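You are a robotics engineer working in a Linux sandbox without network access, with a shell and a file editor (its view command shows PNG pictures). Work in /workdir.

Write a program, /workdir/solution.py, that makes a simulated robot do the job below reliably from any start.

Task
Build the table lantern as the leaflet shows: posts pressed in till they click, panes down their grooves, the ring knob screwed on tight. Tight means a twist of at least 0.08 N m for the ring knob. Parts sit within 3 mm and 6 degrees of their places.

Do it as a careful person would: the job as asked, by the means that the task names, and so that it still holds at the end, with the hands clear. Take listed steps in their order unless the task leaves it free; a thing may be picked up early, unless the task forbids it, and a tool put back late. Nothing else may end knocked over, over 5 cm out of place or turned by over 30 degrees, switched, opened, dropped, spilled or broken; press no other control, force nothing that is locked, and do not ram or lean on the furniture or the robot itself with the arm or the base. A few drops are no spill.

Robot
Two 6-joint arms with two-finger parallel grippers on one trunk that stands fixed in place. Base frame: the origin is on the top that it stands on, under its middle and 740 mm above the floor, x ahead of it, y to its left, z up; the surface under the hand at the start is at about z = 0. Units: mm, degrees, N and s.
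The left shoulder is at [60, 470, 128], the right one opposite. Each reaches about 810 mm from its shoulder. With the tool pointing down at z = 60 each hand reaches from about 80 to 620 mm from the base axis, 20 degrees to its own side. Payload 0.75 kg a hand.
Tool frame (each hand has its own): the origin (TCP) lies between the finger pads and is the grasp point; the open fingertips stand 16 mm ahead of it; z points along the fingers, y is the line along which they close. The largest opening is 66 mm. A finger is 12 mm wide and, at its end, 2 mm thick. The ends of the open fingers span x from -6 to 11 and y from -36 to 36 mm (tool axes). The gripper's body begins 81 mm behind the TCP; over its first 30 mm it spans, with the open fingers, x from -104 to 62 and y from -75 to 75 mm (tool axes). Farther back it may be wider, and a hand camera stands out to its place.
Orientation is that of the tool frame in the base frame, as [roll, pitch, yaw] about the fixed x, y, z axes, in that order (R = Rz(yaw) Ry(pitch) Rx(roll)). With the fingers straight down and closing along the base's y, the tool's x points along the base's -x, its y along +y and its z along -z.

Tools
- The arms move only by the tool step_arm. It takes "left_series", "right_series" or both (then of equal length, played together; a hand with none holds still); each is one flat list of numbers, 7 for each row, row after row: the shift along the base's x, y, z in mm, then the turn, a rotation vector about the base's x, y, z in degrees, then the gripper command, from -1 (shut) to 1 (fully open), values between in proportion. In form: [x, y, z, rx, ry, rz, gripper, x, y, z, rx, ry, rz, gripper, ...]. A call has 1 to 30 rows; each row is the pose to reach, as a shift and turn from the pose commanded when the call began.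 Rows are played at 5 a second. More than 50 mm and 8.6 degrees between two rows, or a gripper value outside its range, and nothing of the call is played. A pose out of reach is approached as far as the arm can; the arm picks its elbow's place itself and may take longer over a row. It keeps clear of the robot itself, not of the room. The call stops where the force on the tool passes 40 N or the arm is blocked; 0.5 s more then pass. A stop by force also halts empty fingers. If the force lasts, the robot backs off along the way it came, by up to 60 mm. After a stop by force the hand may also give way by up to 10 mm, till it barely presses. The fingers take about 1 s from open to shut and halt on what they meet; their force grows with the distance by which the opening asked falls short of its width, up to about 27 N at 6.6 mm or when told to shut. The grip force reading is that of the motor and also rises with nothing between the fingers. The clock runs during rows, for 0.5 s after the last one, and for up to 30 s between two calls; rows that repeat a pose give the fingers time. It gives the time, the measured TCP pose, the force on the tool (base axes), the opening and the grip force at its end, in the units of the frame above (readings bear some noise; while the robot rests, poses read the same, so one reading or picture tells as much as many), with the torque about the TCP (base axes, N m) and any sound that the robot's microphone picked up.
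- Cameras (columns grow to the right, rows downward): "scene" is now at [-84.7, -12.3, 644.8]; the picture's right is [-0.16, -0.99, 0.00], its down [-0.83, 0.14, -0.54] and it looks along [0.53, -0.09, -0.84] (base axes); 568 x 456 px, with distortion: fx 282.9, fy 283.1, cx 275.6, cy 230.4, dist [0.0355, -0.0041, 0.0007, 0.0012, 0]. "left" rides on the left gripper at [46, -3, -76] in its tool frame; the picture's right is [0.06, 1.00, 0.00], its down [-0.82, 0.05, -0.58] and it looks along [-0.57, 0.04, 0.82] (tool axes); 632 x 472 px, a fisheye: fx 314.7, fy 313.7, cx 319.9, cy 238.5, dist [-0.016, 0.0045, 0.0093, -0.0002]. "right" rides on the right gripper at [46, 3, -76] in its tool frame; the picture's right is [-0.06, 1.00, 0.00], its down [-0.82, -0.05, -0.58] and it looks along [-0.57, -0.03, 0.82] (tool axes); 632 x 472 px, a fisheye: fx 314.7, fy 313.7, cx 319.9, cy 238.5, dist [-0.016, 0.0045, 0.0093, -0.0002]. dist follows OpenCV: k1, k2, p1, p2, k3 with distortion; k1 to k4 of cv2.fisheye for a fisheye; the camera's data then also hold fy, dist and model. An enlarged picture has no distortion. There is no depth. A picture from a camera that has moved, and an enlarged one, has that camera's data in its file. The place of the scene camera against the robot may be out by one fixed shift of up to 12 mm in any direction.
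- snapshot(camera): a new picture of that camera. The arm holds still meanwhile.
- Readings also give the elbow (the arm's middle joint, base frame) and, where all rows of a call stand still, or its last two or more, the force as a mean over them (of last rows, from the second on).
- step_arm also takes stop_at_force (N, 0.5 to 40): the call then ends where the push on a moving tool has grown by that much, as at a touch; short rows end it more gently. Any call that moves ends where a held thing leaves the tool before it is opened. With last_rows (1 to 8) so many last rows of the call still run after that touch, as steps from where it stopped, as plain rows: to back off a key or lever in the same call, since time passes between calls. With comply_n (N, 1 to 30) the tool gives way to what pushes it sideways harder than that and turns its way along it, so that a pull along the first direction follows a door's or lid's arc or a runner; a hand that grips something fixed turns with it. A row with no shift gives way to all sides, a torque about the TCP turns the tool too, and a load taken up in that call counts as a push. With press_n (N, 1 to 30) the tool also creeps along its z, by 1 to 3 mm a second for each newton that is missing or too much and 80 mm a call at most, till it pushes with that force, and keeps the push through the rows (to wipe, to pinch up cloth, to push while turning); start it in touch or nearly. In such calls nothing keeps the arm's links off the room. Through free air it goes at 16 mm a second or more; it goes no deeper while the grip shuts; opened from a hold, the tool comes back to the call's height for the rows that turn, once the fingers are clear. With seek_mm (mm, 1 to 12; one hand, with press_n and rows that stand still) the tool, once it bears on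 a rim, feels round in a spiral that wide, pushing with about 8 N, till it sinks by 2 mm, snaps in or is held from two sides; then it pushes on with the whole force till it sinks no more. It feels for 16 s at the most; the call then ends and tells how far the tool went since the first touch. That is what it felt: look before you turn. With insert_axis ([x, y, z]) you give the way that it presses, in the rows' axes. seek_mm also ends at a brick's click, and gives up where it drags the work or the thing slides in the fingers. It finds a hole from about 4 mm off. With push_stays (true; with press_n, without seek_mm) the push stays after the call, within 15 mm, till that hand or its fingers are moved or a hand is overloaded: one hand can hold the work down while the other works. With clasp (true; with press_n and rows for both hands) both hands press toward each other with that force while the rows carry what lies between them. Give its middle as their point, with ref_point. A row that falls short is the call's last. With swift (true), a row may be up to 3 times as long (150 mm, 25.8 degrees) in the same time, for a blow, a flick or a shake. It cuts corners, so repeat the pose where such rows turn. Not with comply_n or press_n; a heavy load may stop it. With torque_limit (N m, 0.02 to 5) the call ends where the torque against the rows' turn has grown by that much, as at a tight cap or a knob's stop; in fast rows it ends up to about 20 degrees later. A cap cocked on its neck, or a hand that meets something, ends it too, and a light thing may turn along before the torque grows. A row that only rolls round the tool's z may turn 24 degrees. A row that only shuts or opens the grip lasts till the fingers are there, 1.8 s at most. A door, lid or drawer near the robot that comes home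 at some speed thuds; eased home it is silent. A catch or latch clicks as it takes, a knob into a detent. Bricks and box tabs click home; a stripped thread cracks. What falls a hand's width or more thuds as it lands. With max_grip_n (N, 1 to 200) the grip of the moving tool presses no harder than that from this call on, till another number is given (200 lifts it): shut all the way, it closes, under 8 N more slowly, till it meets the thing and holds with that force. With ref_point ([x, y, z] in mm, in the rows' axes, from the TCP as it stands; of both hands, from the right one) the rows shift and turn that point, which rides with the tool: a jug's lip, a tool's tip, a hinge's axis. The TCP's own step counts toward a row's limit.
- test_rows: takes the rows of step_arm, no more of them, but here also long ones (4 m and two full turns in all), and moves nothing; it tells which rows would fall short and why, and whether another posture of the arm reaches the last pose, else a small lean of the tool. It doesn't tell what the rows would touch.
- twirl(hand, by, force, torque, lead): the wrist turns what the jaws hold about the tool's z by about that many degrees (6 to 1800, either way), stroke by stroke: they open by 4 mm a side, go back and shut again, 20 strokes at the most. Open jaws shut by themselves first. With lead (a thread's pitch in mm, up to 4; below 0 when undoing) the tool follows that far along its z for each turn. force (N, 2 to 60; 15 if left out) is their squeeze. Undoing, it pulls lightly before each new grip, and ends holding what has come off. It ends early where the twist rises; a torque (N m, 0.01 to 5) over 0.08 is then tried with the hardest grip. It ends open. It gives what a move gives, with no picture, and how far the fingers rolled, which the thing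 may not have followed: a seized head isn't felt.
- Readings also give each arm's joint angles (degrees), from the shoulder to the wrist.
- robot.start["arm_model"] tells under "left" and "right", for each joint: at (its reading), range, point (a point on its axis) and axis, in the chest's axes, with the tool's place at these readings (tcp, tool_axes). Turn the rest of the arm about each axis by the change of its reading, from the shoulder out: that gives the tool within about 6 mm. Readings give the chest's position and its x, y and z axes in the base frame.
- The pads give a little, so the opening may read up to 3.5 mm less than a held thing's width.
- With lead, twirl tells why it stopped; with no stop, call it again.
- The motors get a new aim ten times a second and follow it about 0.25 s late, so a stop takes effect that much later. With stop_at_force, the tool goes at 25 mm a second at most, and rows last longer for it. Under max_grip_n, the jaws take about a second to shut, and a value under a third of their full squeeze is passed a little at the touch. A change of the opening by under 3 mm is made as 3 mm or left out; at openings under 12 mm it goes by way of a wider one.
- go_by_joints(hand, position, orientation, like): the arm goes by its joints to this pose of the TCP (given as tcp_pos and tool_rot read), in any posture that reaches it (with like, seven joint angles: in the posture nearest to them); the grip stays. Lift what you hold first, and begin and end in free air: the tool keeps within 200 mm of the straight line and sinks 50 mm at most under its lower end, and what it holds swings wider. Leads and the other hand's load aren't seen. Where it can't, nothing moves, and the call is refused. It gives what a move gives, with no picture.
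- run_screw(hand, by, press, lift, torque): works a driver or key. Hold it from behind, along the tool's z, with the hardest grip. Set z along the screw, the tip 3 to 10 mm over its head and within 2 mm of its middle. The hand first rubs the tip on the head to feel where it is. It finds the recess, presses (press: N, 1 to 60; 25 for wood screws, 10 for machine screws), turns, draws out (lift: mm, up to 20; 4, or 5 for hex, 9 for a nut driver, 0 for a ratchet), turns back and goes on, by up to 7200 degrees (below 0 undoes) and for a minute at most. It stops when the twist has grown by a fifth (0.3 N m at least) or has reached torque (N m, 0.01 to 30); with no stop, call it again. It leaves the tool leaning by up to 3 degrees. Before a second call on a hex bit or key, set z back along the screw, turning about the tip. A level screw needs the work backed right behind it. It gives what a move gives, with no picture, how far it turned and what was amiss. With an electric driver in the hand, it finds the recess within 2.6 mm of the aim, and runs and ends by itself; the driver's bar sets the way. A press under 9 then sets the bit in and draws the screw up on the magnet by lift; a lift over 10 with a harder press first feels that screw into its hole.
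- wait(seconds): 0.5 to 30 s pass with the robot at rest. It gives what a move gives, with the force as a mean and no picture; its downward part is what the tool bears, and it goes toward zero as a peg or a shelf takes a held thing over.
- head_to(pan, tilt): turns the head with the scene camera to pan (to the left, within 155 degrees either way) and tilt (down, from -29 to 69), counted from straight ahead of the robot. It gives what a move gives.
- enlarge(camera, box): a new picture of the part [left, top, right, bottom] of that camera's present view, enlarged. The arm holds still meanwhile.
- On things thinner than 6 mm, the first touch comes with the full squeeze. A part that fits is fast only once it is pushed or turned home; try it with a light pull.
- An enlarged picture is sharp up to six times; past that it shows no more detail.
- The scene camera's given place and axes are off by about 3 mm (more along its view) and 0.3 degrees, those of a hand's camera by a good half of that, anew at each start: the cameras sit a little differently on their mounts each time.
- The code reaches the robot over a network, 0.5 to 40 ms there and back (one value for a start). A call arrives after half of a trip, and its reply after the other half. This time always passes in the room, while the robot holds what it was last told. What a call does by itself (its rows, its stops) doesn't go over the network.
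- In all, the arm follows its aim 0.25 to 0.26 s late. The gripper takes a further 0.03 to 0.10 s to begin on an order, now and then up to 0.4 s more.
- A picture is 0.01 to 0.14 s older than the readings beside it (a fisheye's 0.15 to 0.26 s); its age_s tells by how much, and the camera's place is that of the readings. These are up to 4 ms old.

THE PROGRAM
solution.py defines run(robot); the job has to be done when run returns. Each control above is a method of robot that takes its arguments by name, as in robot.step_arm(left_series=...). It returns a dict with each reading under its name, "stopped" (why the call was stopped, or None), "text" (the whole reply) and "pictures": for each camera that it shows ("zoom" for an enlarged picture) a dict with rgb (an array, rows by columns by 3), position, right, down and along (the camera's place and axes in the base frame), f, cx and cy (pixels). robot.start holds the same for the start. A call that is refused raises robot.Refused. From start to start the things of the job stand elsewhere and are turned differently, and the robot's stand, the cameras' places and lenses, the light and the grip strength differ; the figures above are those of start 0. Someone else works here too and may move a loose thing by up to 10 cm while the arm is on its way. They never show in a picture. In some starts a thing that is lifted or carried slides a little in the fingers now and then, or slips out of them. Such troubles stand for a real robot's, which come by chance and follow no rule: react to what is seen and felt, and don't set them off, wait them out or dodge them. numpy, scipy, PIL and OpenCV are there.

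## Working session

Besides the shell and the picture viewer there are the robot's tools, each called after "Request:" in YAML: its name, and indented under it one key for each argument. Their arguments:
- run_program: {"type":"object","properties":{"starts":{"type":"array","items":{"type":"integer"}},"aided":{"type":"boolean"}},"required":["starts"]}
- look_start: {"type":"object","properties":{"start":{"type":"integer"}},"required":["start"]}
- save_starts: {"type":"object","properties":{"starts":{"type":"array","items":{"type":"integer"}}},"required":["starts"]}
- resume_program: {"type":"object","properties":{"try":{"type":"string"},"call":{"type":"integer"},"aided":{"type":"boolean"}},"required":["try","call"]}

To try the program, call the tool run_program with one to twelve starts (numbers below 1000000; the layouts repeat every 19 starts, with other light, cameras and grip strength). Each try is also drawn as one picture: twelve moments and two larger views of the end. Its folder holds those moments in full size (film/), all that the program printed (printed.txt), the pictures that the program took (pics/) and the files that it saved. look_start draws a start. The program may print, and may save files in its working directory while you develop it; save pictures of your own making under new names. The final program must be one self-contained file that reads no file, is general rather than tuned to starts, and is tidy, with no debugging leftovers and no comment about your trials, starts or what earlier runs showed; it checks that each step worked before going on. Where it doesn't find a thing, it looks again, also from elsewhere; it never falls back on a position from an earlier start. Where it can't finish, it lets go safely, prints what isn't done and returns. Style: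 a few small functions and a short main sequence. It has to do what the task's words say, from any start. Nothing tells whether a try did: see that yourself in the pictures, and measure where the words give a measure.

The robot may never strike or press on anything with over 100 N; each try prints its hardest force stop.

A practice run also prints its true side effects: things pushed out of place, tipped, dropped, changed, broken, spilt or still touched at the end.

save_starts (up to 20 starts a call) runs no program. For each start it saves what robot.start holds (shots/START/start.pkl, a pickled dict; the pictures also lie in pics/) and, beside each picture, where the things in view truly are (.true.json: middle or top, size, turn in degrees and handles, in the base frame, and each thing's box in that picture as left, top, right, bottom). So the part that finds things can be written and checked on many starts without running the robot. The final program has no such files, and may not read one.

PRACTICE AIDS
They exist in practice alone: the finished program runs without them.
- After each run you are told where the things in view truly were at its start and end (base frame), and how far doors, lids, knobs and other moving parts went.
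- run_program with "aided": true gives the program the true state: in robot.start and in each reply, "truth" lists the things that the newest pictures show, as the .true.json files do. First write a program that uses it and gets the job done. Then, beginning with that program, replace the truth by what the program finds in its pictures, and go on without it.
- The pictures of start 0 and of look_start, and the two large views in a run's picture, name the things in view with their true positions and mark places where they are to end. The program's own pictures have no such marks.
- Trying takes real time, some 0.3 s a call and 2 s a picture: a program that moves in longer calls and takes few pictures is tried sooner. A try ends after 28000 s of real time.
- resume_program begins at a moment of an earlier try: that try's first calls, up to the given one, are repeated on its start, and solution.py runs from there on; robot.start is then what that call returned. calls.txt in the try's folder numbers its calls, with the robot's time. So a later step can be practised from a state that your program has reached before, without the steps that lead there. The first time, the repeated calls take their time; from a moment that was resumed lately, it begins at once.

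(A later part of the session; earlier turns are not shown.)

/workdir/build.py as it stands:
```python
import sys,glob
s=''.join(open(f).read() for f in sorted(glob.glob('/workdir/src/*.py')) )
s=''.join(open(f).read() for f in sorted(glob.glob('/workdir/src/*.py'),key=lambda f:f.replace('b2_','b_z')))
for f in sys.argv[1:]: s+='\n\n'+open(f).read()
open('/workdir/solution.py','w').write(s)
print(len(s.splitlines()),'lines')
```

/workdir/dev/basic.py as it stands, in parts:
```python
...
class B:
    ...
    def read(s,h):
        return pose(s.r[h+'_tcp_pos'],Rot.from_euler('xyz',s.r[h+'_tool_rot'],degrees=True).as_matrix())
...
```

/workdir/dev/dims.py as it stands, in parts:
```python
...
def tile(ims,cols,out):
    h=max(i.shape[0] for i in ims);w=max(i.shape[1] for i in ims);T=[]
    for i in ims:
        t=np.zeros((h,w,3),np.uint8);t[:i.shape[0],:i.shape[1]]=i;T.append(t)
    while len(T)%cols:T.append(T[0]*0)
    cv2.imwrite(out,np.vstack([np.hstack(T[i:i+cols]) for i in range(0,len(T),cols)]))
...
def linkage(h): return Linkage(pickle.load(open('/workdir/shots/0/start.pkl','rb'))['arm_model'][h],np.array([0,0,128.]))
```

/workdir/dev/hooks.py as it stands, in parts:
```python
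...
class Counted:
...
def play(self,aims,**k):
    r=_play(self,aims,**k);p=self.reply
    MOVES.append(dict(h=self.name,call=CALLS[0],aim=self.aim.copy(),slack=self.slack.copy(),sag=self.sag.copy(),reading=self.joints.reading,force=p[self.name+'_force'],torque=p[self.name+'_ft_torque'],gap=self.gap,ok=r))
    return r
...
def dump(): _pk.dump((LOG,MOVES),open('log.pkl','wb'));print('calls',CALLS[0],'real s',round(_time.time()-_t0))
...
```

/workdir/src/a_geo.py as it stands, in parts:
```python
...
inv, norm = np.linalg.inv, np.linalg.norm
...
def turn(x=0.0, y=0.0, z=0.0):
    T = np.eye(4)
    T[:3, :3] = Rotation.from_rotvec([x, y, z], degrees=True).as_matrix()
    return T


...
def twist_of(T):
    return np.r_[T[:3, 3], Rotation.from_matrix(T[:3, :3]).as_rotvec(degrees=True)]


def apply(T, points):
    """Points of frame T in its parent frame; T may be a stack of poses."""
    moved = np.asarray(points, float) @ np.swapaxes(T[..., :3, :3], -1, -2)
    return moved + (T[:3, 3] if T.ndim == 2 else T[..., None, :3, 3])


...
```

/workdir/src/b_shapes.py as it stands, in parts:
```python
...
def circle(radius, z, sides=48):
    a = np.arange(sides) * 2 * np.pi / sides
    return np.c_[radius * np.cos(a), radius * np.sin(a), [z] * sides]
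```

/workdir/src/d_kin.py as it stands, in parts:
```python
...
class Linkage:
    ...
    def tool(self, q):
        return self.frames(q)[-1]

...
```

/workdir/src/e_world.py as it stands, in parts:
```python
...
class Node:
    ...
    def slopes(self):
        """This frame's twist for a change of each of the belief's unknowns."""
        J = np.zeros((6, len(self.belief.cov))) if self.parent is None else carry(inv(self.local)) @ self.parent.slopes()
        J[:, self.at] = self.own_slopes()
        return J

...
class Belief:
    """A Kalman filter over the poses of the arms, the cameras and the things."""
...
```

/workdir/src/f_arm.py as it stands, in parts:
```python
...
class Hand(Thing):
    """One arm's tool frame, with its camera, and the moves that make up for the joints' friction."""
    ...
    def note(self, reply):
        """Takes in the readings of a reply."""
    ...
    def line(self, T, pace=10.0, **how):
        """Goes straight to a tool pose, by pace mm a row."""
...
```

```bash
cd /workdir; python3 - <<'E'
import pickle,numpy as np
np.set_printoptions(precision=2,suppress=True,linewidth=200)
LOG,M=pickle.load(open('runs/010_start3/log.pkl','rb'))
p=None
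for m in M[:44]:
    if m['h']!='left':continue
    if p is not None: print(m['call'],'daim',m['aim']-p['aim'],'dread',m['reading']-p['reading'],'lag',m['aim']-m['reading'],np.array(m['force']))
    p=m
E
head -c 1500 runs/010_start3/calls.txt; head -30 runs/010_start3/printed.txt
```

```text
11 daim [-29.88  17.9   29.58   6.97 -29.01 -62.03] dread [-30.11  16.49  30.13   8.08 -29.06 -61.5 ] lag [-0.26  0.63  0.41 -0.12 -0.47 -0.41] [0.4 0.3 1. ]
13 daim [-0.07 -2.24  2.34  0.   -1.14  0.  ] dread [-0.06 -1.19  2.3   0.02 -1.1  -0.1 ] lag [-0.27 -0.42  0.45 -0.14 -0.5  -0.31] [ 2.1 -1.8  1.2]
14 daim [0. 0. 0. 0. 0. 0.] dread [-0.01 -0.01  0.03  0.   -0.02 -0.01] lag [-0.26 -0.41  0.42 -0.14 -0.48 -0.29] [ 3.2 -1.2  1.2]
15 daim [0. 0. 0. 0. 0. 0.] dread [ 0.   -0.02  0.04  0.   -0.02  0.  ] lag [-0.26 -0.38  0.37 -0.14 -0.46 -0.29] [ 2.6 -1.1  1.3]
16 daim [0. 0. 0. 0. 0. 0.] dread [-0.01 -0.01  0.01  0.    0.   -0.01] lag [-0.25 -0.37  0.36 -0.14 -0.46 -0.28] [ 2.  -1.3  0.4]
17 daim [-23.33  19.52 -17.13 -13.87  -7.31 112.38] dread [-22.87  19.45 -16.92 -15.02  -6.37 112.32] lag [-0.71 -0.3   0.15  1.01 -1.4  -0.22] [-0.4  3.1 -0.6]
19 daim [ 1.61  0.18  1.15 -0.12 -0.36  0.92] dread [ 1.15  0.08  0.32 -0.05 -0.03  1.19] lag [-0.24 -0.2   0.98  0.94 -1.73 -0.49] [-0.7 -1.5  1.2]
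20 daim [-1.13  0.1   0.    0.   -0.32 -0.86] dread [-0.75  0.21 -0.01 -0.08 -0.28 -0.59] lag [-0.62 -0.3   0.99  1.02 -1.77 -0.76] [-0.7  0.7  1. ]
21 daim [ 1.22 -1.14  0.    0.    0.    0.94] dread [ 0.8  -0.02  0.03 -0.02  0.03  0.8 ] lag [-0.2  -1.43  0.96  1.04 -1.8  -0.61] [ 1.4 -1.9  0.2]
22 daim [-1.18 -0.08  0.    0.    0.   -1.05] dread [-0.82 -0.14  0.11  0.05 -0.19 -1.12] lag [-0.56 -1.37  0.86  1.   -1.61 -0.54] [ 2.  -1.   0.6]
23 daim [57.5   1.81  1.15 -8.37 15.95 68.48] dread [56.55  0.71  0.59 -7.14 16.77 66.89] lag [ 0.39 -0.28  1.41 -0.23 -2.43  1.05] [-0.1 -0.5  0.3]
25 daim [-1.36  0.6  -1.97 -0.12  0.84 -1.31] dread [-0.8   0.86 -1.51 -0.1   0.94 -0.64] lag [-0.17 -0.53  0.95 -0.26 -2.53  0.37] [-2.   0.  -0.8]
26 daim [ 1.05 -1.29  1.13  0.   -1.1   0.  ] dread [ 0.69  0.03  0.03 -0.19 -0.64 -0.  ] lag [ 0.19 -1.85  2.05 -0.07 -2.99  0.37] [ 2.4 -0.3 -0.2]
27 daim [-1.24 -0.27  0.3   0.48  0.    0.  ] dread [-0.43 -0.25  0.7   0.02 -0.38  0.  ] lag [-0.62 -1.88  1.65  0.38 -2.61  0.37] [3.  0.3 1.1]
28 daim [ 0.    0.   -1.2   0.    0.92  0.  ] dread [-0.02 -0.   -0.57  0.24  0.98  0.12] lag [-0.6  -1.88  1.01  0.15 -2.66  0.25] [-1.   0.3 -1.6]
30 daim [ -51.66   12.83   -2.48   -9.35  -18.77 -200.34] dread [ -52.27   10.27   -0.99   -8.24  -21.81 -200.61] lag [ 0.01  0.69 -0.48 -0.97  0.38  0.52] [ 0.9 -0.2  1.3]
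32 daim [-0.26 -1.34 -0.92  0.    0.76 -0.43] dread [-0.25  0.01 -0.42  0.02  0.86 -0.49] lag [ 0.   -0.66 -0.98 -0.99  0.28  0.57] [ 0.   1.1 -1.1]
33 daim [ 0.   -0.31  1.1   0.   -1.1   0.  ] dread [-0.04 -0.35  0.62  0.05 -1.32 -0.04] lag [ 0.04 -0.61 -0.49 -1.04  0.5   0.61] [ 2.6 -2.8  0. ]
34 daim [ 0.    1.08 -1.12  0.    1.22  0.  ] dread [ 0.01  0.03 -0.09 -0.1   0.98  0.01] lag [ 0.04  0.44 -1.52 -0.95  0.75  0.6 ] [-1.2  1.4 -1.2]
35 daim [ 0.    0.   -0.23  0.   -0.76  0.  ] dread [ 0.01  0.01 -0.77 -0.08  0.12  0.03] lag [ 0.03  0.43 -0.98 -0.87 -0.13  0.58] [-0.8  1.   0.7]
36 daim [  9.81 -13.2    0.93  41.76  21.16 -41.94] dread [  9.   -12.03   0.02  41.72  21.55 -41.17] lag [ 0.84 -0.74 -0.07 -0.83 -0.53 -0.19] [ 2.5 -1.9 -0.9]
38 daim [-1.22  1.45 -1.79  0.    0.66 -0.27] dread [-0.66  0.49 -1.42 -0.03  1.   -0.33] lag [ 0.28  0.21 -0.44 -0.8  -0.87 -0.12] [-2.2  1.8 -1.5]
39 daim [ 1.05 -1.13  1.23  0.   -0.84  0.  ] dread [ 0.36 -0.01  0.    0.06 -0.43 -0.04] lag [ 0.96 -0.91  0.78 -0.86 -1.28 -0.08] [ 1.6 -1.8  0.2]
40 daim [-0.92 -0.08  0.42  0.    0.    0.  ] dread [-0.24 -0.08  0.79  0.06 -0.45 -0.06] lag [ 0.29 -0.91  0.41 -0.92 -0.83 -0.02] [ 1.  -2.   0.4]
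41 daim [ 0.93  0.   -1.17 -0.5   1.04  0.  ] dread [ 0.3   0.06 -0.84 -0.42  1.38  0.03] lag [ 0.92 -0.97  0.08 -1.   -1.17 -0.05] [-0.4  0.7 -1.1]
42 daim [-16.02   7.02  11.53 -32.77 -37.78   5.12] dread [-15.43   5.79  11.06 -32.12 -37.92   3.37] lag [ 0.33  0.25  0.55 -1.66 -1.03  1.7 ] [-0.2  0.   1.7]
44 daim [-0.64 -1.08  0.35  0.   -0.48 -1.16] dread [-0.74 -0.01  0.24  0.44 -0.37 -1.28] lag [ 0.42 -0.82  0.66 -2.1  -1.14  1.82] [ 1.3 -2.2  0.1]
45 daim [ 0.9   0.    0.11 -0.37 -0.11  1.33] dread [ 0.5  -0.02  0.31 -0.63 -0.33  1.07] lag [ 0.82 -0.8   0.47 -1.84 -0.92  2.08] [ 1.  -2.7 -1.4]
46 daim [-1.2   0.   -1.    0.6   0.72 -0.94] dread [-0.51  0.04 -0.13  0.16  0.48 -0.2 ] lag [ 0.14 -0.84 -0.4  -1.4  -0.67  1.34] [-0.6 -0.7 -1.4]
47 daim [ 0.91 -0.05 -0.06  0.   -0.76  0.  ] dread [ 0.15 -0.01 -0.2   0.38 -0.44 -0.21] lag [ 0.9  -0.88 -0.26 -1.78 -0.99  1.56] [-0.5 -0.5 -1.1]
48 daim [ 49.07 -24.29  17.51   0.41  12.88  10.17] dread [ 48.78 -25.18  16.81   0.13  12.54   9.94] lag [ 1.19  0.02  0.44 -1.5  -0.66  1.79] [ 2.4 -0.9  0.1]
50 daim [-1.25  1.19  0.53  0.   -1.29  0.  ] dread [-0.57  0.25  0.44  0.18 -0.7   0.02] lag [ 0.51  0.96  0.53 -1.69 -1.24  1.77] [0.5 0.6 0.4]
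51 daim [ 0.93 -1.13  0.09 -0.57  0.    0.  ] dread [ 0.61 -0.15  0.24 -0.79 -0.19  0.23] lag [ 0.83 -0.02  0.38 -1.47 -1.05  1.54] [ 2.  -1.7  0.6]
52 daim [-1.28  1.1  -0.95  0.89  0.6  -1.03] dread [-1.    0.46 -0.31  0.91  0.47 -0.87] lag [ 0.55  0.62 -0.26 -1.49 -0.92  1.38] [-2.3  0.9 -0.7]
53 daim [ 1.33 -1.44  0.97 -0.71 -0.87  1.06] dread [ 0.67 -0.35 -0.   -0.41 -0.78  0.51] lag [ 1.21 -0.48  0.71 -1.79 -1.01  1.93] [ 1.5 -1.2  1.8]
54 daim [-10.27 -16.21  13.58  -8.85  18.77  36.02] dread [ -9.34 -17.3   13.54  -9.78  18.22  36.47] lag [ 0.28  0.62  0.75 -0.86 -0.46  1.48] [ 2.1 -1.2  1. ]
56 daim [-0.38  1.39  0.83  0.   -1.71  0.  ] dread [-0.53  0.73  0.81 -0.1  -1.53  0.15] lag [ 0.43  1.27  0.76 -0.76 -0.65  1.33] [0.3 0.7 0.7]
57 daim [ 0.96 -1.42  0.    0.    0.82  0.  ] dread [ 0.28 -0.78  0.15  0.04  0.58 -0.  ] lag [ 1.11  0.63  0.61 -0.79 -0.4   1.33] [ 1.3 -0.4  0.4]
58 daim [-0.91  1.44 -0.94  0.   -0.75  0.  ] dread [-0.18  0.85 -0.05 -0.02 -0.63 -0.11] lag [ 0.38  1.22 -0.29 -0.78 -0.53  1.45] [-1.7  1.4 -1.1]
59 daim [ 0.87 -1.49 -0.1   0.    0.88  0.  ] dread [ 0.38 -0.98 -0.25  0.06  0.71 -0.07] lag [ 0.87  0.71 -0.13 -0.84 -0.36  1.52] [ 0.2  0.1 -1. ]
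61 daim [-12.07  20.19 -28.3   36.48  -3.41 202.39] dread [-11.    22.21 -30.16  35.34  -1.   203.86] lag [-0.19 -1.3   1.73  0.3  -2.77  0.04] [-0.1  1.   0.1]
63 daim [ 1.32 -1.63  2.03  0.   -0.69  0.44] dread [ 0.9  -0.92  1.53  0.04 -0.84  0.74] lag [ 0.22 -2.02  2.23  0.26 -2.62 -0.26] [ 2.5 -1.2 -0.3]
1 5.6 s step_arm
2 5.6 s enlarge
3 12.4 s step_arm
4 12.5 s enlarge
5 12.7 s enlarge
6 13.0 s enlarge
7 13.2 s enlarge
8 13.4 s enlarge
9 13.6 s enlarge
10 14.0 s enlarge
11 20.1 s step_arm
12 20.1 s enlarge
13 21.6 s step_arm
14 22.7 s step_arm
15 23.8 s step_arm
16 24.9 s step_arm
17 31.2 s step_arm
18 31.2 s enlarge
19 32.6 s step_arm
20 33.7 s step_arm
21 34.9 s step_arm
22 36.0 s step_arm
23 41.9 s step_arm
24 41.9 s enlarge
25 43.5 s step_arm
26 44.6 s step_arm
27 45.7 s step_arm
28 46.8 s step_arm
29 54.7 s step_arm
30 58.4 s step_arm
31 58.5 s enlarge
32 59.8 s step_arm
33 61.0 s step_arm
34 62.1 s step_arm
35 63.2 s step_arm
36 67.8 s step_arm
37 67.8 s enlarge
38 69.3 s step_arm
39 70.5 s step_arm
40 71.6 s step_arm
41 72.7 s step_arm
42 76.9 s step_arm
43 76.9 s enlarge
44 78.5 s step_arm
45 79.6 s step_arm
46 80.7 s step_arm
47 81.8 s step_arm
48 87.5 s step_arm
49 87.5 s enlarge
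50 89.2 s step_arm
51 90.3 s step_arm
52 91.4 s step_arm
53 92.5 s step_arm
54 97.0 s step_arm
55 97.0 s enlarge
56 98.7 s step_arm
57 99.8 s step_arm
58 101.0 s step_arm
59 102.1 s step_arm
60 108.7 s step_arm
61 111.6 s step_arm
62 111.6 s enlarge
63 113.2 s step_arm
64 114.3 s step_arm
65 115.5 s step_arm
66 116.6 s step_arm
67 123.1 s step_arm
68 124.3 s step_arm
69 130.9 s step_arm
70 131.8 s step_arm
71 131.8 s enlarge
72 133.3 s step_arm
73 134.4 s step_arm
74 135.5 s step_arm
75 136.7 s step_arm
76 143.2 s step_arm
77 144.3 s step_arm
78 144.3 s enlarge
79 145.7 s step_arm
80 146.  [000 c2] left>left 0.80 n165 d[-0.2 -0.9  0.5 -0.1  0.2 -0.1] chi2 sd[0.2 0.2 0.7 0.2 0.2 0.2]
  [001 c4] right>right 0.89 n170 d[ 0.5 -1.9 -0.4  0.1 -0.1  0.1] chi2 sd[0.2 0.2 0.7 0.2 0.2 0.2]
  [002 c5] scene>base 0.80 n651 d[ 5.6 -4.7  0.1 -0.2 -0.1  0.3] chi1 sd[0.9 0.7 2.4 0.3 0.3 0.4]
  [003 c6] scene>frame 0.83 n750 d[-2.1  0.2 -1.2  0.2  0.2  0.4] chi1 sd[0.5 0.5 1.5 0.2 0.3 0.3]
  [004 c7] scene>roof 0.86 n776 d[ 1.3  0.6 -0.3  0.1 -0.3 -0.3] chi1 sd[0.8 0.6 1.2 0.2 0.2 0.3]
  [005 c8] scene>candle 0.91 n208 d[-1.1  0.8 -2.4  0.5  0.3 -1.8] chi13 sd[0.7 0.4 1.1 0.2 0.2 1.7]
  [006 c9] scene>post board 0.73 n983 d[-0.5  1.  -0.5  0.1  0.   0.4] chi1 sd[0.9 0.4 1.4 0.1 0.2 0.2]
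  [007 c10] scene>pane board 0.68 n1668 d[-0.2  0.  -0.1 -0.1  0.4 -0.1] chi7 sd[0.7 0.9 1.2 0.1 0.1 0.3]
left [-38.2  -7.9 102.5   5.7  82.3 -61.3] miss [-1.  -0.4  1.3  1.3 -0.6 -0.1] t 4.0
  [008 c12] left>pane board 0.64 n787 d[-13.9  13.9   4.2   2.6   4.    1.5] chi22 sd[0.6 0.9 1.5 0.6 0.4 0.5]
   settle [0.2 0.1 0.2 0.3]
left [-61.7   7.9  91.   -9.7  73.1  52. ] miss [ 0.5  1.  -0.6 -1.5  0.9  0.5] t 4.2
  [009 c18] left>base 0.77 n832 d[ 0.1 -1.4 -0.4 -0.5 -1.2  1. ] chi6 sd[0.4 0.3 0.7 0.5 0.4 0.2]
   settle [3.1 3.3 2.8 3.3]
left [ -3.8  10.   91.7 -20.1  90.  121.5] miss [-0.1 -0.1 -0.6  1.2  0.8 -1. ] t 4.7
  [010 c24] left>pane board 0.57 n2101 d[-3.5 -3.1 -3.5 -0.1  2.3  0.4] chi12 sd[0.5 0.5 0.7 0.3 0.2 0.3]
   settle [2.1 3.2 2.1 2.1]
left [-55.5  23.   86.  -29.1  74.  -79.5] miss [-0.6 -1.5  2.3  1.  -3.5 -0.3] t 9.9
  [011 c31] left>base 0.80 n875 d[-0.8 -0.6 -0.1  0.2 -0.   0.5] chi1 sd[0.2 0.2 0.4 0.3 0.3 0.2]
   settle [1.8 2.1 2.8 3.7]
left [ -47.3    8.9   87.8   13.7   91.7 -121.9] miss [-0.   0.1 -0.1 -0.   0.9  0.8] t 3.3
  [012 c37] left>pane board 0.57 n2164 d[-0.7 -0.5 -0.1  0.   0.4 -0.1] chi1 sd[0.4 0.4 0.7 0.3 0.2 0.2]
   settle [2.3 3.1 2.1 2.7]
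left [ -62.8   15.4   97.   -19.6   56.8 -117.1] miss [-0.2 -0.2  0.3  0.7 -0.6 -1.1] t 3.2
  [013 c43] left>base 0.85 n663 d[-0.7 -0.4  0.8 -0.   0.2  0.1] chi1 sd[0.2 0.2 0.4 0.3 0.3 0.2]
   settle [0.6 2.6 2.6 2.2]
left [ -14.5   -9.2  114.2  -18.1   67.9 -109.3] miss [-0.3 -0.9  0.1 -0.3  0.2  0.4] t 4.2
  [014 c49] left>pane board 0.64 n1670 d[-1.8 -1.1  0.2  0.2  1.   0.2] chi7 sd[0.3 0.4 0.5 0.3 0.2 0.2]
   settle [0.5 0.8 3.4 3.5]
left [-24.5 -26.1 128.2 -27.5  85.1 -73. ] miss [ 0.1 -1.1 -0.  -0.9 -0.   0.5] t 4.0
```

```bash
cd /workdir; cat > dev/x2.py <<'E'
def run(robot):
    robot=Counted(robot);B=Belief()
    h=Hand(B,robot,'left');rng=np.random.default_rng(1)
    try:
        q=np.array([-50,0,70,0,105,0.]);T=h.linkage.tool(q)
        r=robot.go_by_joints(hand='left',position=T[:3,3].tolist(),orientation=Rotation.from_matrix(T[:3,:3]).as_euler('xyz',degrees=True).tolist());h.note(r);h.aim=q
        print(r['text'][:400]);print(h.joints.reading-q)
        for k in range(14):
            g=np.array([rng.uniform(-70,0),rng.uniform(-20,25),rng.uniform(40,100),rng.uniform(-30,30),0,rng.uniform(-150,150)]);g[4]=min(120,180-g[1]-g[2]-rng.uniform(0,30))
            if h.linkage.tool(g)[2,3]<200: continue
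            n=int(np.abs(g-h.aim).sum()/8)+1;h.play(list(np.linspace(h.aim,g,n+1)[1:])+[g]*3)
        g=np.array([-60,20,45,5,110,30.]);n=int(np.abs(g-h.aim).sum()/8)+1;h.play(list(np.linspace(h.aim,g,n+1)[1:])+[g]*3)
        for k in range(90):
            a=g+rng.uniform(-1,1,6)*(1.2 if k<60 else .7)
            h.play([a]*3)
            if k%6==0: h.play([a]*3);h.play([a]*8)
        for j in (1,2,4):
            for s in [1]*12+[-1]*12:
                a=h.aim.copy();a[j]+=s*.2;h.play([a]*2)
    finally: dump()
E
python3 build.py dev/hooks.py dev/x2.py
```

```text
880 lines
```

Request:
run_program:
  starts: [3]

```text
start 3: the program ran to its end; ended at 302 s after 211 calls; force stops 0; side effects: none; picture: runs/011_start3/film.png
truly, at the start (base frame, mm): cast lantern base middle [212.0, 26.0, 17.0], turned 39.0 degrees; snowflake pane middle [383.0, 376.0, 64.0], turned -9.0 degrees; snowflake pane middle [375.0, 326.0, 64.0], turned -9.0 degrees; snowflake pane middle [367.0, 277.0, 64.0], turned -9.0 degrees; snowflake pane middle [359.0, 228.0, 64.0], turned -9.0 degrees; beeswax candle middle [195.0, -303.0, 35.0], turned 161.0 degrees; top frame middle [139.0, -179.0, 6.0], turned -176.0 degrees; lantern roof middle [375.0, -184.0, 38.0], turned -60.0 degrees; corner post middle [196.0, 308.0, 76.0], turned -124.0 degrees; corner post middle [168.0, 266.0, 76.0], turned -124.0 degrees; corner post middle [141.0, 225.0, 76.0], turned -124.0 degrees; corner post middle [113.0, 183.0, 76.0], turned -124.0 degrees; ring knob middle [392.0, -331.0, 8.0], turned 67.0 degrees; pane board middle [371.0, 300.0, 13.0], turned -99.0 degrees; lantern leaflet middle [581.0, 10.0, 133.0], turned -89.0 degrees; post board middle [154.0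, 246.0, 11.0], turned -124.0 degrees
truly, at the end (base frame, mm): cast lantern base middle [212.0, 26.0, 17.0], turned 39.0 degrees; snowflake pane middle [383.0, 376.0, 64.0], turned -9.0 degrees; snowflake pane middle [375.0, 326.0, 64.0], turned -9.0 degrees; snowflake pane middle [367.0, 277.0, 64.0], turned -9.0 degrees; snowflake pane middle [359.0, 228.0, 64.0], turned -9.0 degrees; beeswax candle middle [195.0, -303.0, 35.0], turned 161.0 degrees; top frame middle [139.0, -179.0, 6.0], turned -176.0 degrees; lantern roof middle [375.0, -184.0, 38.0], turned -60.0 degrees; corner post middle [196.0, 308.0, 76.0], turned -124.0 degrees; corner post middle [168.0, 266.0, 76.0], turned -124.0 degrees; corner post middle [141.0, 225.0, 76.0], turned -124.0 degrees; corner post middle [113.0, 183.0, 76.0], turned -124.0 degrees; ring knob middle [392.0, -331.0, 8.0], turned 67.0 degrees; lantern leaflet middle [581.0, 10.0, 133.0], turned -89.0 degrees; post board middle [154.0, 246.0, 11.0], turned -124.0 degrees; pane board middle [371.0, 300.0, 13.0], turned -99.0 degrees
clock: 1.4
left_tcp_pos: [293.6, 193.7, 318.1]
left_tool_rot: [179.9, 2.8, 130.7]
left_force: [0.6, -0.4, -1.9]
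left_ft_torque: [-0.02, 0.0, 0.01]
left_finger_gap: 66.1
left_grip_force: 0.1
left_joint angles: [49.9, 1.2, 0.0, 71.1, -0.2, 104.8, 0.5]
left_elbow: [103.2, 419.2, 427.0]
right_tcp_pos: [332.9, -112.9, 217.0]
right_tool_rot: [-179.1, -0.8, -179.6]
right_force: [0.6, 0.1, -0.6]
right_ft_
[ 0.1  1.3  1.1  0.1 -0.2 -0.5]
calls 211 real s 300
```

```bash
cd /workdir; cat > dev/plot.py <<'E'
import numpy as np,cv2
def plot(xy,title='',size=300,lim=None,line=False):
    im=np.full((size,size,3),255,np.uint8);A=np.vstack([np.c_[x,y] for x,y in xy]);lo,hi=(A.min(0),A.max(0)) if lim is None else map(np.array,lim)
    P=lambda x,y:np.c_[20+(np.array(x)-lo[0])/(hi[0]-lo[0]+1e-9)*(size-30),size-20-(np.array(y)-lo[1])/(hi[1]-lo[1]+1e-9)*(size-40)].astype(int)
    cv2.line(im,*P([lo[0],hi[0]],[0,0]).tolist(),(200,200,200))
    for (x,y),c in zip(xy,[(255,0,0),(0,0,255),(0,150,0),(0,0,0),(200,0,200),(0,180,180)]):
        p=P(x,y)
        if line: cv2.polylines(im,[p],False,c)
        for a in p: cv2.circle(im,a.tolist(),2,c,-1)
    cv2.putText(im,f'{title} x{lo[0]:.1f}..{hi[0]:.1f} y{lo[1]:.2f}..{hi[1]:.2f}',(2,12),0,.4,0);im[-1]=0;im[:,-1]=0;return im
E
cat > dev/an2.py <<'E'
exec(open('/workdir/dev/dims.py').read());from plot import plot
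import glob
LOG,M=pickle.load(open(sorted(glob.glob('runs/*/log.pkl'))[-1],'rb'));K=linkage('left')
A=np.array([m['aim'] for m in M]);R=np.array([m['reading'] for m in M]);n0=len(M)-72-120
for i in range(n0): print(A[i].round(0),A[i]-R[i],np.sign(A[i]-A[i-1]))
tau=np.array([K.slopes(m['reading']).T@np.r_[K.tool(m['reading'])[:3,:3].T@m['force']/1000,K.tool(m['reading'])[:3,:3].T@m['torque']*np.pi/180]*180/np.pi for m in M])
ims=[];s=slice(n0,n0+120);p=slice(n0-1,n0+119)
for j in range(6): ims.append(plot([((A[s]-R[p])[:,j],(R[s]-R[p])[:,j])],f'move{j}'))
for j in range(6): ims.append(plot([((A[s]-R[s])[:,j],tau[s,j])],f'tau{j}'));print(j,np.polyfit((A[s]-R[s])[:,j],tau[s,j],1))
for k,j in enumerate((1,2,4)):
    s=slice(n0+120+24*k,n0+144+24*k);ims.append(plot([(A[s,j],R[s,j]-R[s,j][0])],f'loop{j}',line=True));ims.append(plot([(np.arange(24),R[s,i]-R[s,i][0]) for i in range(6) if i!=j],'others',line=True))
tile(ims,6,'/tmp/m.png')
E
python3 dev/an2.py
```

```text
[-34.  23.  49.  27.  96. -56.] [ 0.33 -0.43 -1.09  0.3  -0.22  0.01] [ 1.  1.  1.  1. -1. -1.]
[-12.  -2.  73. -28.  92.  76.] [ 0.26 -1.28 -0.08 -0.64 -0.22  0.51] [ 1. -1.  1. -1. -1.  1.]
[ -47.   15.   58.   -3.   94. -110.] [-0.38  0.12 -1.71  0.12  0.28 -0.57] [-1.  1. -1.  1.  1. -1.]
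[-56.  -8.  85. -13.  74.  -4.] [-0.34 -1.14 -0.13 -0.27 -0.2   0.11] [-1. -1.  1. -1. -1.  1.]
[  -3.   13.   72.  -13.   66. -102.] [ 0.26 -0.32 -0.66 -0.31 -0.66 -0.37] [ 1.  1. -1. -1. -1. -1.]
[-34. -15.  77.  17.  90.  34.] [-0.17 -0.92 -0.22  0.16  0.14  0.36] [-1. -1.  1.  1.  1.  1.]
[-67.   4.  68. -26.  83.  42.] [-0.19  0.02 -1.89 -0.35  0.17  0.04] [-1.  1. -1. -1. -1.  1.]
[-28.  -8.  90.   1.  75.   3.] [ 0.59 -1.21 -0.3  -0.12 -0.1  -0.03] [ 1. -1.  1.  1. -1. -1.]
[-57. -16.  91.  22.  91. 113.] [-0.21 -0.94 -0.23  0.3   0.01  0.65] [-1. -1.  1.  1.  1.  1.]
[-51. -20.  79.  13. 112. 101.] [ 0.47 -0.4  -1.51 -0.22  0.26 -0.25] [ 1. -1. -1. -1.  1. -1.]
[ -55.    9.   88.   28.   68. -105.] [-0.12 -0.39  0.17  0.54 -0.41 -0.74] [-1.  1.  1.  1. -1. -1.]
[ -7.  -1.  75. -29.  78.  52.] [ 0.35 -1.39 -1.11 -0.54  0.05  0.55] [ 1. -1. -1. -1.  1.  1.]
[-60.  20.  45.   5. 110.  30.] [-0.19 -0.58 -0.62  0.01 -0.18 -0.11] [-1.  1. -1.  1.  1. -1.]
0 [-0.19  0.01]
1 [-0.12 -0.08]
2 [-0.19 -0.21]
3 [-0.11  0.  ]
4 [-0.54 -0.18]
5 [-0.08 -0.  ]
```

View /tmp/m.png

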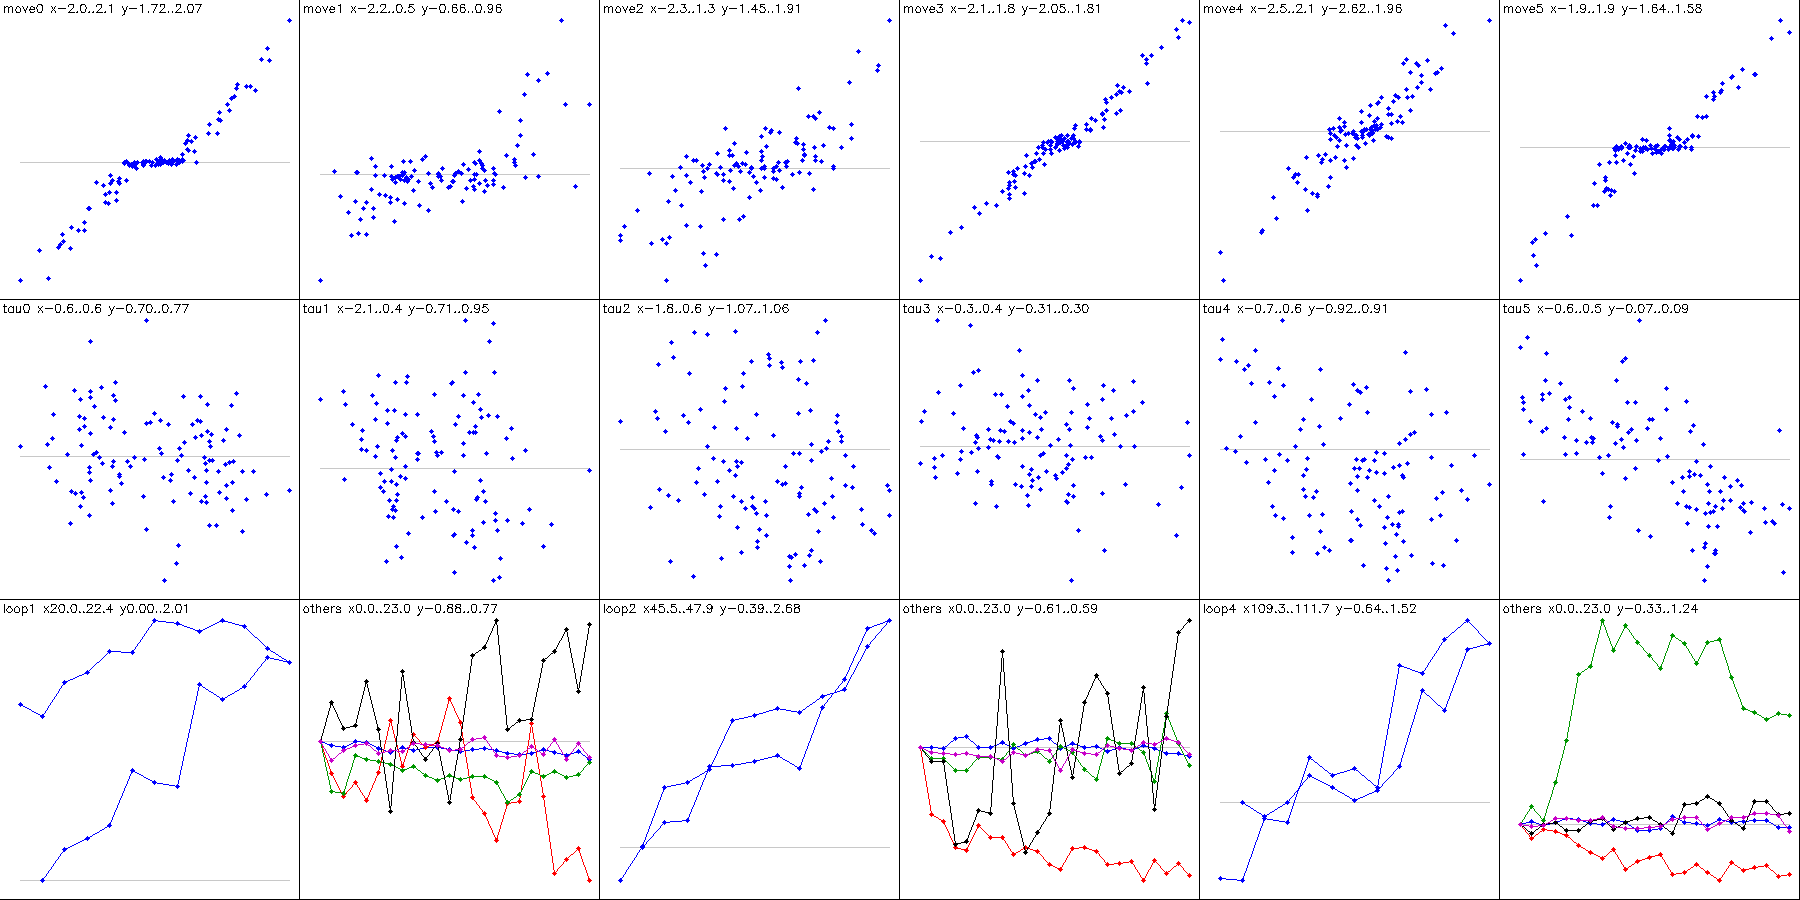

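```bash
cd /workdir; cat > dev/an2b.py <<'E'
exec(open('/workdir/dev/dims.py').read());from plot import plot
import glob
LOG,M=pickle.load(open(sorted(glob.glob('runs/*/log.pkl'))[-1],'rb'));K=linkage('left')
A=np.array([m['aim'] for m in M]);R=np.array([m['reading'] for m in M]);n0=len(M)-72-120
Z=turn(z=60)
for i in list(range(n0+120,n0+144))+list(range(n0,n0+16)):
    a,r=Z@K.tool(A[i]),Z@K.tool(R[i]);r0=Z@K.tool(R[i-1])
    print(i-n0,A[i]-A[i-1],R[i]-R[i-1],'| lag',(a-r)[:3,3],'dr',(r-r0)[:3,3],twist_of(r@inv(r0))[3:])
E
python3 dev/an2b.py
```

```text
120 [0.  0.2 0.  0.  0.  0. ] [ 0.01  0.05 -0.07  0.03 -0.12  0.11] | lag [-0.91 -1.76  8.55] dr [0.68 0.18 0.  ] [ 0.04 -0.14 -0.1 ]
121 [0.  0.2 0.  0.  0.  0. ] [-0.03  0.24 -0.2  -0.32  0.25 -0.12] | lag [-0.46 -0.5   7.98] dr [ 0.19 -1.27 -1.  ] [-0.31  0.28 -0.01]
122 [0.  0.2 0.  0.  0.  0. ] [-0.01  0.09 -0.15 -0.02 -0.17  0.07] | lag [-0.88 -0.35  6.3 ] dr [ 1.07 -0.15  0.1 ] [-0.01 -0.22 -0.1 ]
123 [0.  0.2 0.  0.  0.  0. ] [0.04 0.1  0.09 0.25 0.02 0.03] | lag [-0.31 -1.48  5.92] dr [ 0.07  1.12 -1.2 ] [0.23 0.22 0.1 ]
124 [0.  0.2 0.  0.  0.  0. ] [-0.01  0.42 -0.12 -0.03  0.28  0.01] | lag [-0.17 -1.32  7.14] dr [ 0.48 -0.16 -2.8 ] [-0.03  0.58 -0.  ]
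125 [0.  0.2 0.  0.  0.  0. ] [-0.04 -0.09  0.18 -0.01 -0.3  -0.07] | lag [-0.06 -1.02  5.66] dr [ 0.52 -0.3  -0.1 ] [-0.01 -0.22  0.  ]
126 [0.  0.2 0.  0.  0.  0. ] [-0.03 -0.03  0.33 -0.02 -0.52  0.02] | lag [-0.68 -0.78  5.38] dr [ 1.24 -0.25 -1.3 ] [-0.01 -0.22 -0.1 ]
127 [0.  0.2 0.  0.  0.  0. ] [ 0.03  0.8  -0.29 -0.03  0.89 -0.01] | lag [ 0.24 -0.85  8.79] dr [-0.31  0.06 -5.  ] [-0.05  1.39  0.1 ]
128 [0.  0.2 0.  0.  0.  0. ] [-0.02 -0.12  0.21  0.02 -0.45  0.05] | lag [-0.05 -0.8   7.21] dr [ 0.89 -0.05 -0.  ] [ 0.03 -0.36 -0.1 ]
129 [0.  0.2 0.  0.  0.  0. ] [ 0.02  0.1  -0.08 -0.05 -0.11 -0.01] | lag [-0.25 -0.8   6.02] dr [ 0.81 -0.   -0.4 ] [-0.05 -0.09 -0.  ]
130 [0.  0.2 0.  0.  0.  0. ] [-0.    0.23  0.03 -0.04  0.1  -0.01] | lag [ 0.09 -0.66  6.42] dr [ 0.26 -0.15 -2.  ] [-0.03  0.36  0.  ]
131 [0.  0.2 0.  0.  0.  0. ] [-0.01 -0.04  0.28  0.03 -0.37 -0.03] | lag [-0.04 -0.71  5.83] dr [ 0.72  0.05 -1.  ] [ 0.04 -0.14 -0.  ]
132 [ 0.  -0.2  0.   0.   0.   0. ] [-0.01  0.11 -0.15 -0.03  0.4   0.01] | lag [ 0.19 -0.48  7.62] dr [-0.82 -0.22 -0.2 ] [-0.03  0.36  0.  ]
133 [ 0.  -0.2  0.   0.   0.   0. ] [ 0.01  0.17 -0.48  0.02  0.53  0.06] | lag [ 0.21 -0.6   8.22] dr [-0.62  0.13  1.  ] [0.01 0.22 0.  ]
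134 [ 0.  -0.2  0.   0.   0.   0. ] [ 0.    0.05 -0.11  0.    0.05  0.01] | lag [-0.53 -0.64  9.71] dr [0.14 0.04 0.1 ] [ 0.  0. -0.]
135 [ 0.  -0.2  0.   0.   0.   0. ] [-0.01 -0.09 -0.17 -0.04  0.18 -0.11] | lag [-0.54 -0.4   9.79] dr [-0.6  -0.23  1.5 ] [-0.05 -0.09  0.1 ]
136 [ 0.  -0.2  0.   0.   0.   0. ] [-0.02  0.06  0.23 -0.13 -0.69 -0.01] | lag [-3.41  0.1  12.98] dr [ 2.26 -0.49 -1.6 ] [-0.1 -0.4 -0.1]
137 [ 0.  -0.2  0.   0.   0.   0. ] [-0.01  0.02  0.01  0.05  0.06  0.01] | lag [-3.85  0.01 14.76] dr [-0.17  0.1  -0.2 ] [0.05 0.09 0.  ]
138 [ 0.  -0.2  0.   0.   0.   0. ] [ 0.01 -0.25  0.5   0.15  0.01  0.06] | lag [-2.94 -0.52 16.84] dr [-1.54  0.54 -0.5 ] [ 0.14  0.26 -0.  ]
139 [ 0.  -0.2  0.   0.   0.   0. ] [ 0.03  0.01 -0.47 -0.04  0.38 -0.05] | lag [-3.04 -0.6  16.22] dr [-0.53  0.08  2.2 ] [-0.05 -0.09  0.1 ]
140 [ 0.  -0.2  0.   0.   0.   0. ] [-0.02 -0.16 -0.48  0.03  0.06  0.1 ] | lag [-3.76 -0.54 14.1 ] dr [ 0.09 -0.05  3.7 ] [ 0.03 -0.58 -0.1 ]
141 [ 0.  -0.2  0.   0.   0.   0. ] [-0.02 -0.08  0.09 -0.03  0.14 -0.13] | lag [-3.53 -0.23 15.47] dr [-0.87 -0.31  0.2 ] [-0.04  0.14  0.1 ]
142 [ 0.  -0.2  0.   0.   0.   0. ] [ 0.02 -0.26  0.07  0.02 -0.4   0.1 ] | lag [-4.69 -0.5  15.25] dr [0.51 0.28 1.8 ] [ 0.03 -0.58 -0.1 ]
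143 [ 0.  -0.2  0.   0.   0.   0. ] [-0.05  0.09 -0.2   0.07  0.43 -0.09] | lag [-4.43 -0.33 16.62] dr [-0.91 -0.17  0.2 ] [0.05 0.31 0.1 ]
0 [ 0.8  -1.05  0.78 -0.81 -0.3  -0.44] [ 0.15 -0.12  0.24 -0.6  -0.27 -0.  ] | lag [-4.26  2.87 12.13] dr [ 0.27 -0.73 -0.3 ] [-0.54 -0.16 -0.11]
1 [0. 0. 0. 0. 0. 0.] [ 0.02 -0.01  0.02 -0.   -0.01  0.02] | lag [-4.23  2.74 12.13] dr [-0.04  0.14 -0.  ] [-0.  0.  0.]
2 [0. 0. 0. 0. 0. 0.] [ 0.   -0.03  0.07  0.01 -0.03 -0.1 ] | lag [-4.14  2.69 12.23] dr [-0.09  0.05 -0.1 ] [-0.   0.   0.1]
3 [-0.34  0.28 -1.03 -0.38 -0.27  0.25] [ 0.06  0.09 -1.11 -0.46  0.23 -0.01] | lag [-1.88 -0.07 10.63] dr [ 1.01 -1.05  4.7 ] [-0.42 -0.79 -0.1 ]
4 [-1.4   1.09 -0.04  1.73  0.94  0.02] [-1.16  0.34 -0.25  1.67  0.6  -0.05] | lag [-0.72 -1.76  3.49] dr [-0.54 -3.73 -1.1 ] [ 1.5   0.67 -0.37]
5 [ 1.83 -0.    1.03 -0.92 -0.26 -0.56] [ 1.5  -0.07  1.32 -0.95 -0.52 -0.51] | lag [-1.05  0.82  4.36] dr [-0.51  8.72 -6.2 ] [-0.88  0.69  1.58]
6 [ 0.31 -0.93 -1.33 -0.64 -0.69  1.36] [ 0.04 -0.   -0.49 -0.39 -0.54  0.74] | lag [-2.73  2.12 15.96] dr [ 2.59 -0.92  2.5 ] [-0.28 -0.98 -0.9 ]
7 [-0.72 -0.27  0.29  0.83  0.98 -0.74] [-0.07  0.05 -0.66  0.42  1.04 -0.33] | lag [-4.66 -1.58 13.66] dr [-2.6   0.69  2.8 ] [0.32 0.4  0.5 ]
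8 [-0.27  1.71  0.84 -0.13 -0.52 -0.21] [-0.24  0.58  0.56 -0.1  -0.43  0.09] | lag [-0.86 -1.87  3.54] dr [ 2.7  -2.13 -7.3 ] [-0.08  0.72 -0.41]
9 [0. 0. 0. 0. 0. 0.] [-0.02  0.07 -0.07  0.05  0.09  0.01] | lag [-0.86 -1.87  3.74] dr [ 0.   0.  -0.2] [ 0.05  0.09 -0.  ]
10 [0. 0. 0. 0. 0. 0.] [-0.02 -0.1   0.26 -0.   -0.16 -0.04] | lag [-0.76 -1.7   4.24] dr [-0.1  -0.17 -0.5 ] [-0. -0.  0.]
11 [-1.14 -1.53 -1.06 -0.12 -0.32  0.5 ] [-1.06  0.02 -1.11 -0.13  0.03 -0.01] | lag [-4.86 -2.26 16.25] dr [ 1.76 -8.75  5.4 ] [-0.12 -1.07 -1.09]
12 [2.07 1.37 1.22 1.07 0.68 0.82] [ 1.48 -0.09  1.91  1.28 -0.06  0.88] | lag [-1.62  1.52  7.96] dr [-3.35 15.79 -8.5 ] [1.22 1.84 1.1 ]
13 [-0.68 -0.66 -1.71 -0.65 -0.92 -1.88] [ 0.01 -0.01 -0.87 -0.7  -1.12 -1.47] | lag [-3.25 -3.79 17.39] dr [ 5.21 -1.97  4.5 ] [-0.65 -2.14  1.1 ]
14 [-0.44  0.68  0.52  0.67  0.75  0.04] [-0.29  0.14 -0.67  0.21  1.25 -0.  ] | lag [-1.26 -3.35  7.29] dr [-2.89 -1.8   2.  ] [ 0.14  0.72 -0.1 ]
15 [ 1.1  -0.92  0.    0.19 -0.96  1.4 ] [ 0.39 -0.01 -0.    0.41 -0.9   0.97] | lag [-4.35  1.46 14.51] dr [2.87 4.58 0.4 ] [ 0.48 -0.81 -0.49]
```

```bash
cd /workdir; cat > dev/x3.py <<'E'
def run(robot):
    robot=Counted(robot);B=Belief()
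    h=Hand(B,robot,'left');rng=np.random.default_rng(1)
    def tip(): return apply(turn(z=60)@h.read,[0,0,85])
    try:
        for q in (np.array([-60,20,45,0,115,30.]),np.array([-60,15,80,0,85,30.])):
            T=h.linkage.tool(q)
            r=robot.go_by_joints(hand='left',position=T[:3,3].tolist(),orientation=Rotation.from_matrix(T[:3,:3]).as_euler('xyz',degrees=True).tolist());h.note(r);h.aim=q
            for name,d,rows in (('0.02mm',[0,0,.02,0,0,0],1),('0.2mm',[0,0,.2,0,0,0],1),('0.6mm',[0,0,.6,0,0,0],1),('0.6mm x6 rows',[0,0,.6,0,0,0],6),('spin',[0,0,0,0,0,.3],1),('2mm',[0,0,2,0,0,0],1)):
                P=[];Q=[]
                for k in range(12):
                    s=(-1)**k;h.note(robot.step_arm(left_series=[float(x) for i in range(rows+2) for x in [*(np.array(d)*s*min(1,(i+1)/rows)),1]]));P.append(tip());Q.append(h.joints.reading)
                print(name,'tip',(np.diff(P,axis=0).std(0)).round(2).tolist(),'joints',np.diff(Q,axis=0).std(0).round(2).tolist())
    finally: dump()
E
python3 build.py dev/hooks.py dev/x3.py
```

```text
874 lines
```

Request:
run_program:
  starts: [3]

```text
start 3: the program ran to its end; ended at 189 s after 146 calls; force stops 0; side effects: none; picture: runs/012_start3/film.png
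truly, at the start (base frame, mm): cast lantern base middle [212.0, 26.0, 17.0], turned 39.0 degrees; snowflake pane middle [383.0, 376.0, 64.0], turned -9.0 degrees; snowflake pane middle [375.0, 326.0, 64.0], turned -9.0 degrees; snowflake pane middle [367.0, 277.0, 64.0], turned -9.0 degrees; snowflake pane middle [359.0, 228.0, 64.0], turned -9.0 degrees; beeswax candle middle [195.0, -303.0, 35.0], turned 161.0 degrees; top frame middle [139.0, -179.0, 6.0], turned -176.0 degrees; lantern roof middle [375.0, -184.0, 38.0], turned -60.0 degrees; corner post middle [196.0, 308.0, 76.0], turned -124.0 degrees; corner post middle [168.0, 266.0, 76.0], turned -124.0 degrees; corner post middle [141.0, 225.0, 76.0], turned -124.0 degrees; corner post middle [113.0, 183.0, 76.0], turned -124.0 degrees; ring knob middle [392.0, -331.0, 8.0], turned 67.0 degrees; pane board middle [371.0, 300.0, 13.0], turned -99.0 degrees; lantern leaflet middle [581.0, 10.0, 133.0], turned -89.0 degrees; post board middle [154.0, 246.0, 11.0], turned -124.0 degrees
truly, at the end (base frame, mm): cast lantern base middle [212.0, 26.0, 17.0], turned 39.0 degrees; snowflake pane middle [383.0, 376.0, 64.0], turned -9.0 degrees; snowflake pane middle [375.0, 326.0, 64.0], turned -9.0 degrees; snowflake pane middle [367.0, 277.0, 64.0], turned -9.0 degrees; snowflake pane middle [359.0, 228.0, 64.0], turned -9.0 degrees; beeswax candle middle [195.0, -303.0, 35.0], turned 161.0 degrees; top frame middle [139.0, -179.0, 6.0], turned -176.0 degrees; lantern roof middle [375.0, -184.0, 38.0], turned -60.0 degrees; corner post middle [196.0, 308.0, 76.0], turned -124.0 degrees; corner post middle [168.0, 266.0, 76.0], turned -124.0 degrees; corner post middle [141.0, 225.0, 76.0], turned -124.0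 degrees; corner post middle [113.0, 183.0, 76.0], turned -124.0 degrees; ring knob middle [392.0, -331.0, 8.0], turned 67.0 degrees; post board middle [154.0, 246.0, 11.0], turned -124.0 degrees; pane board middle [371.0, 300.0, 13.0], turned -99.0 degrees; lantern leaflet middle [581.0, 10.0, 133.0], turned -89.0 degrees
0.02mm tip [0.07, 0.07, 0.15] joints [0.01, 0.1, 0.18, 0.04, 0.14, 0.03]
0.2mm tip [0.14, 0.12, 0.08] joints [0.02, 0.04, 0.07, 0.05, 0.07, 0.03]
0.6mm tip [0.2, 0.05, 0.32] joints [0.02, 0.07, 0.15, 0.04, 0.12, 0.02]
0.6mm x6 rows tip [0.6, 0.07, 0.38] joints [0.01, 0.07, 0.1, 0.02, 0.15, 0.03]
spin tip [0.21, 0.05, 0.04] joints [0.01, 0.04, 0.07, 0.02, 0.04, 0.0]
2mm tip [1.02, 0.15, 0.79] joints [0.02, 0.06, 0.23, 0.04, 0.3, 0.02]
0.02mm tip [0.08, 0.11, 0.06] joints [0.01, 0.02, 0.03, 0.01, 0.04, 0.01]
0.2mm tip [0.18, 0.06, 0.07] joints [0.02, 0.03, 0.06, 0.03, 0.04, 0.02]
0.6mm tip [0.08, 0.06, 0.07] joints [0.02, 0.02, 0.03, 0.03, 0.03, 0.02]
0.6mm x6 rows tip [0.71, 0.06, 0.16] joints [0.02, 0.02, 0.04, 0.04, 0.16, 0.06]
spin tip [0.11, 0.05, 0.41] joints [0.01, 0.03, 0.04, 0.0, 0.07, 0.01]
2mm tip [0.59, 0.1, 0.32] joints [0.02, 0.03, 0.09, 0.04, 0.17, 0.02]
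calls 146 real s 187
```

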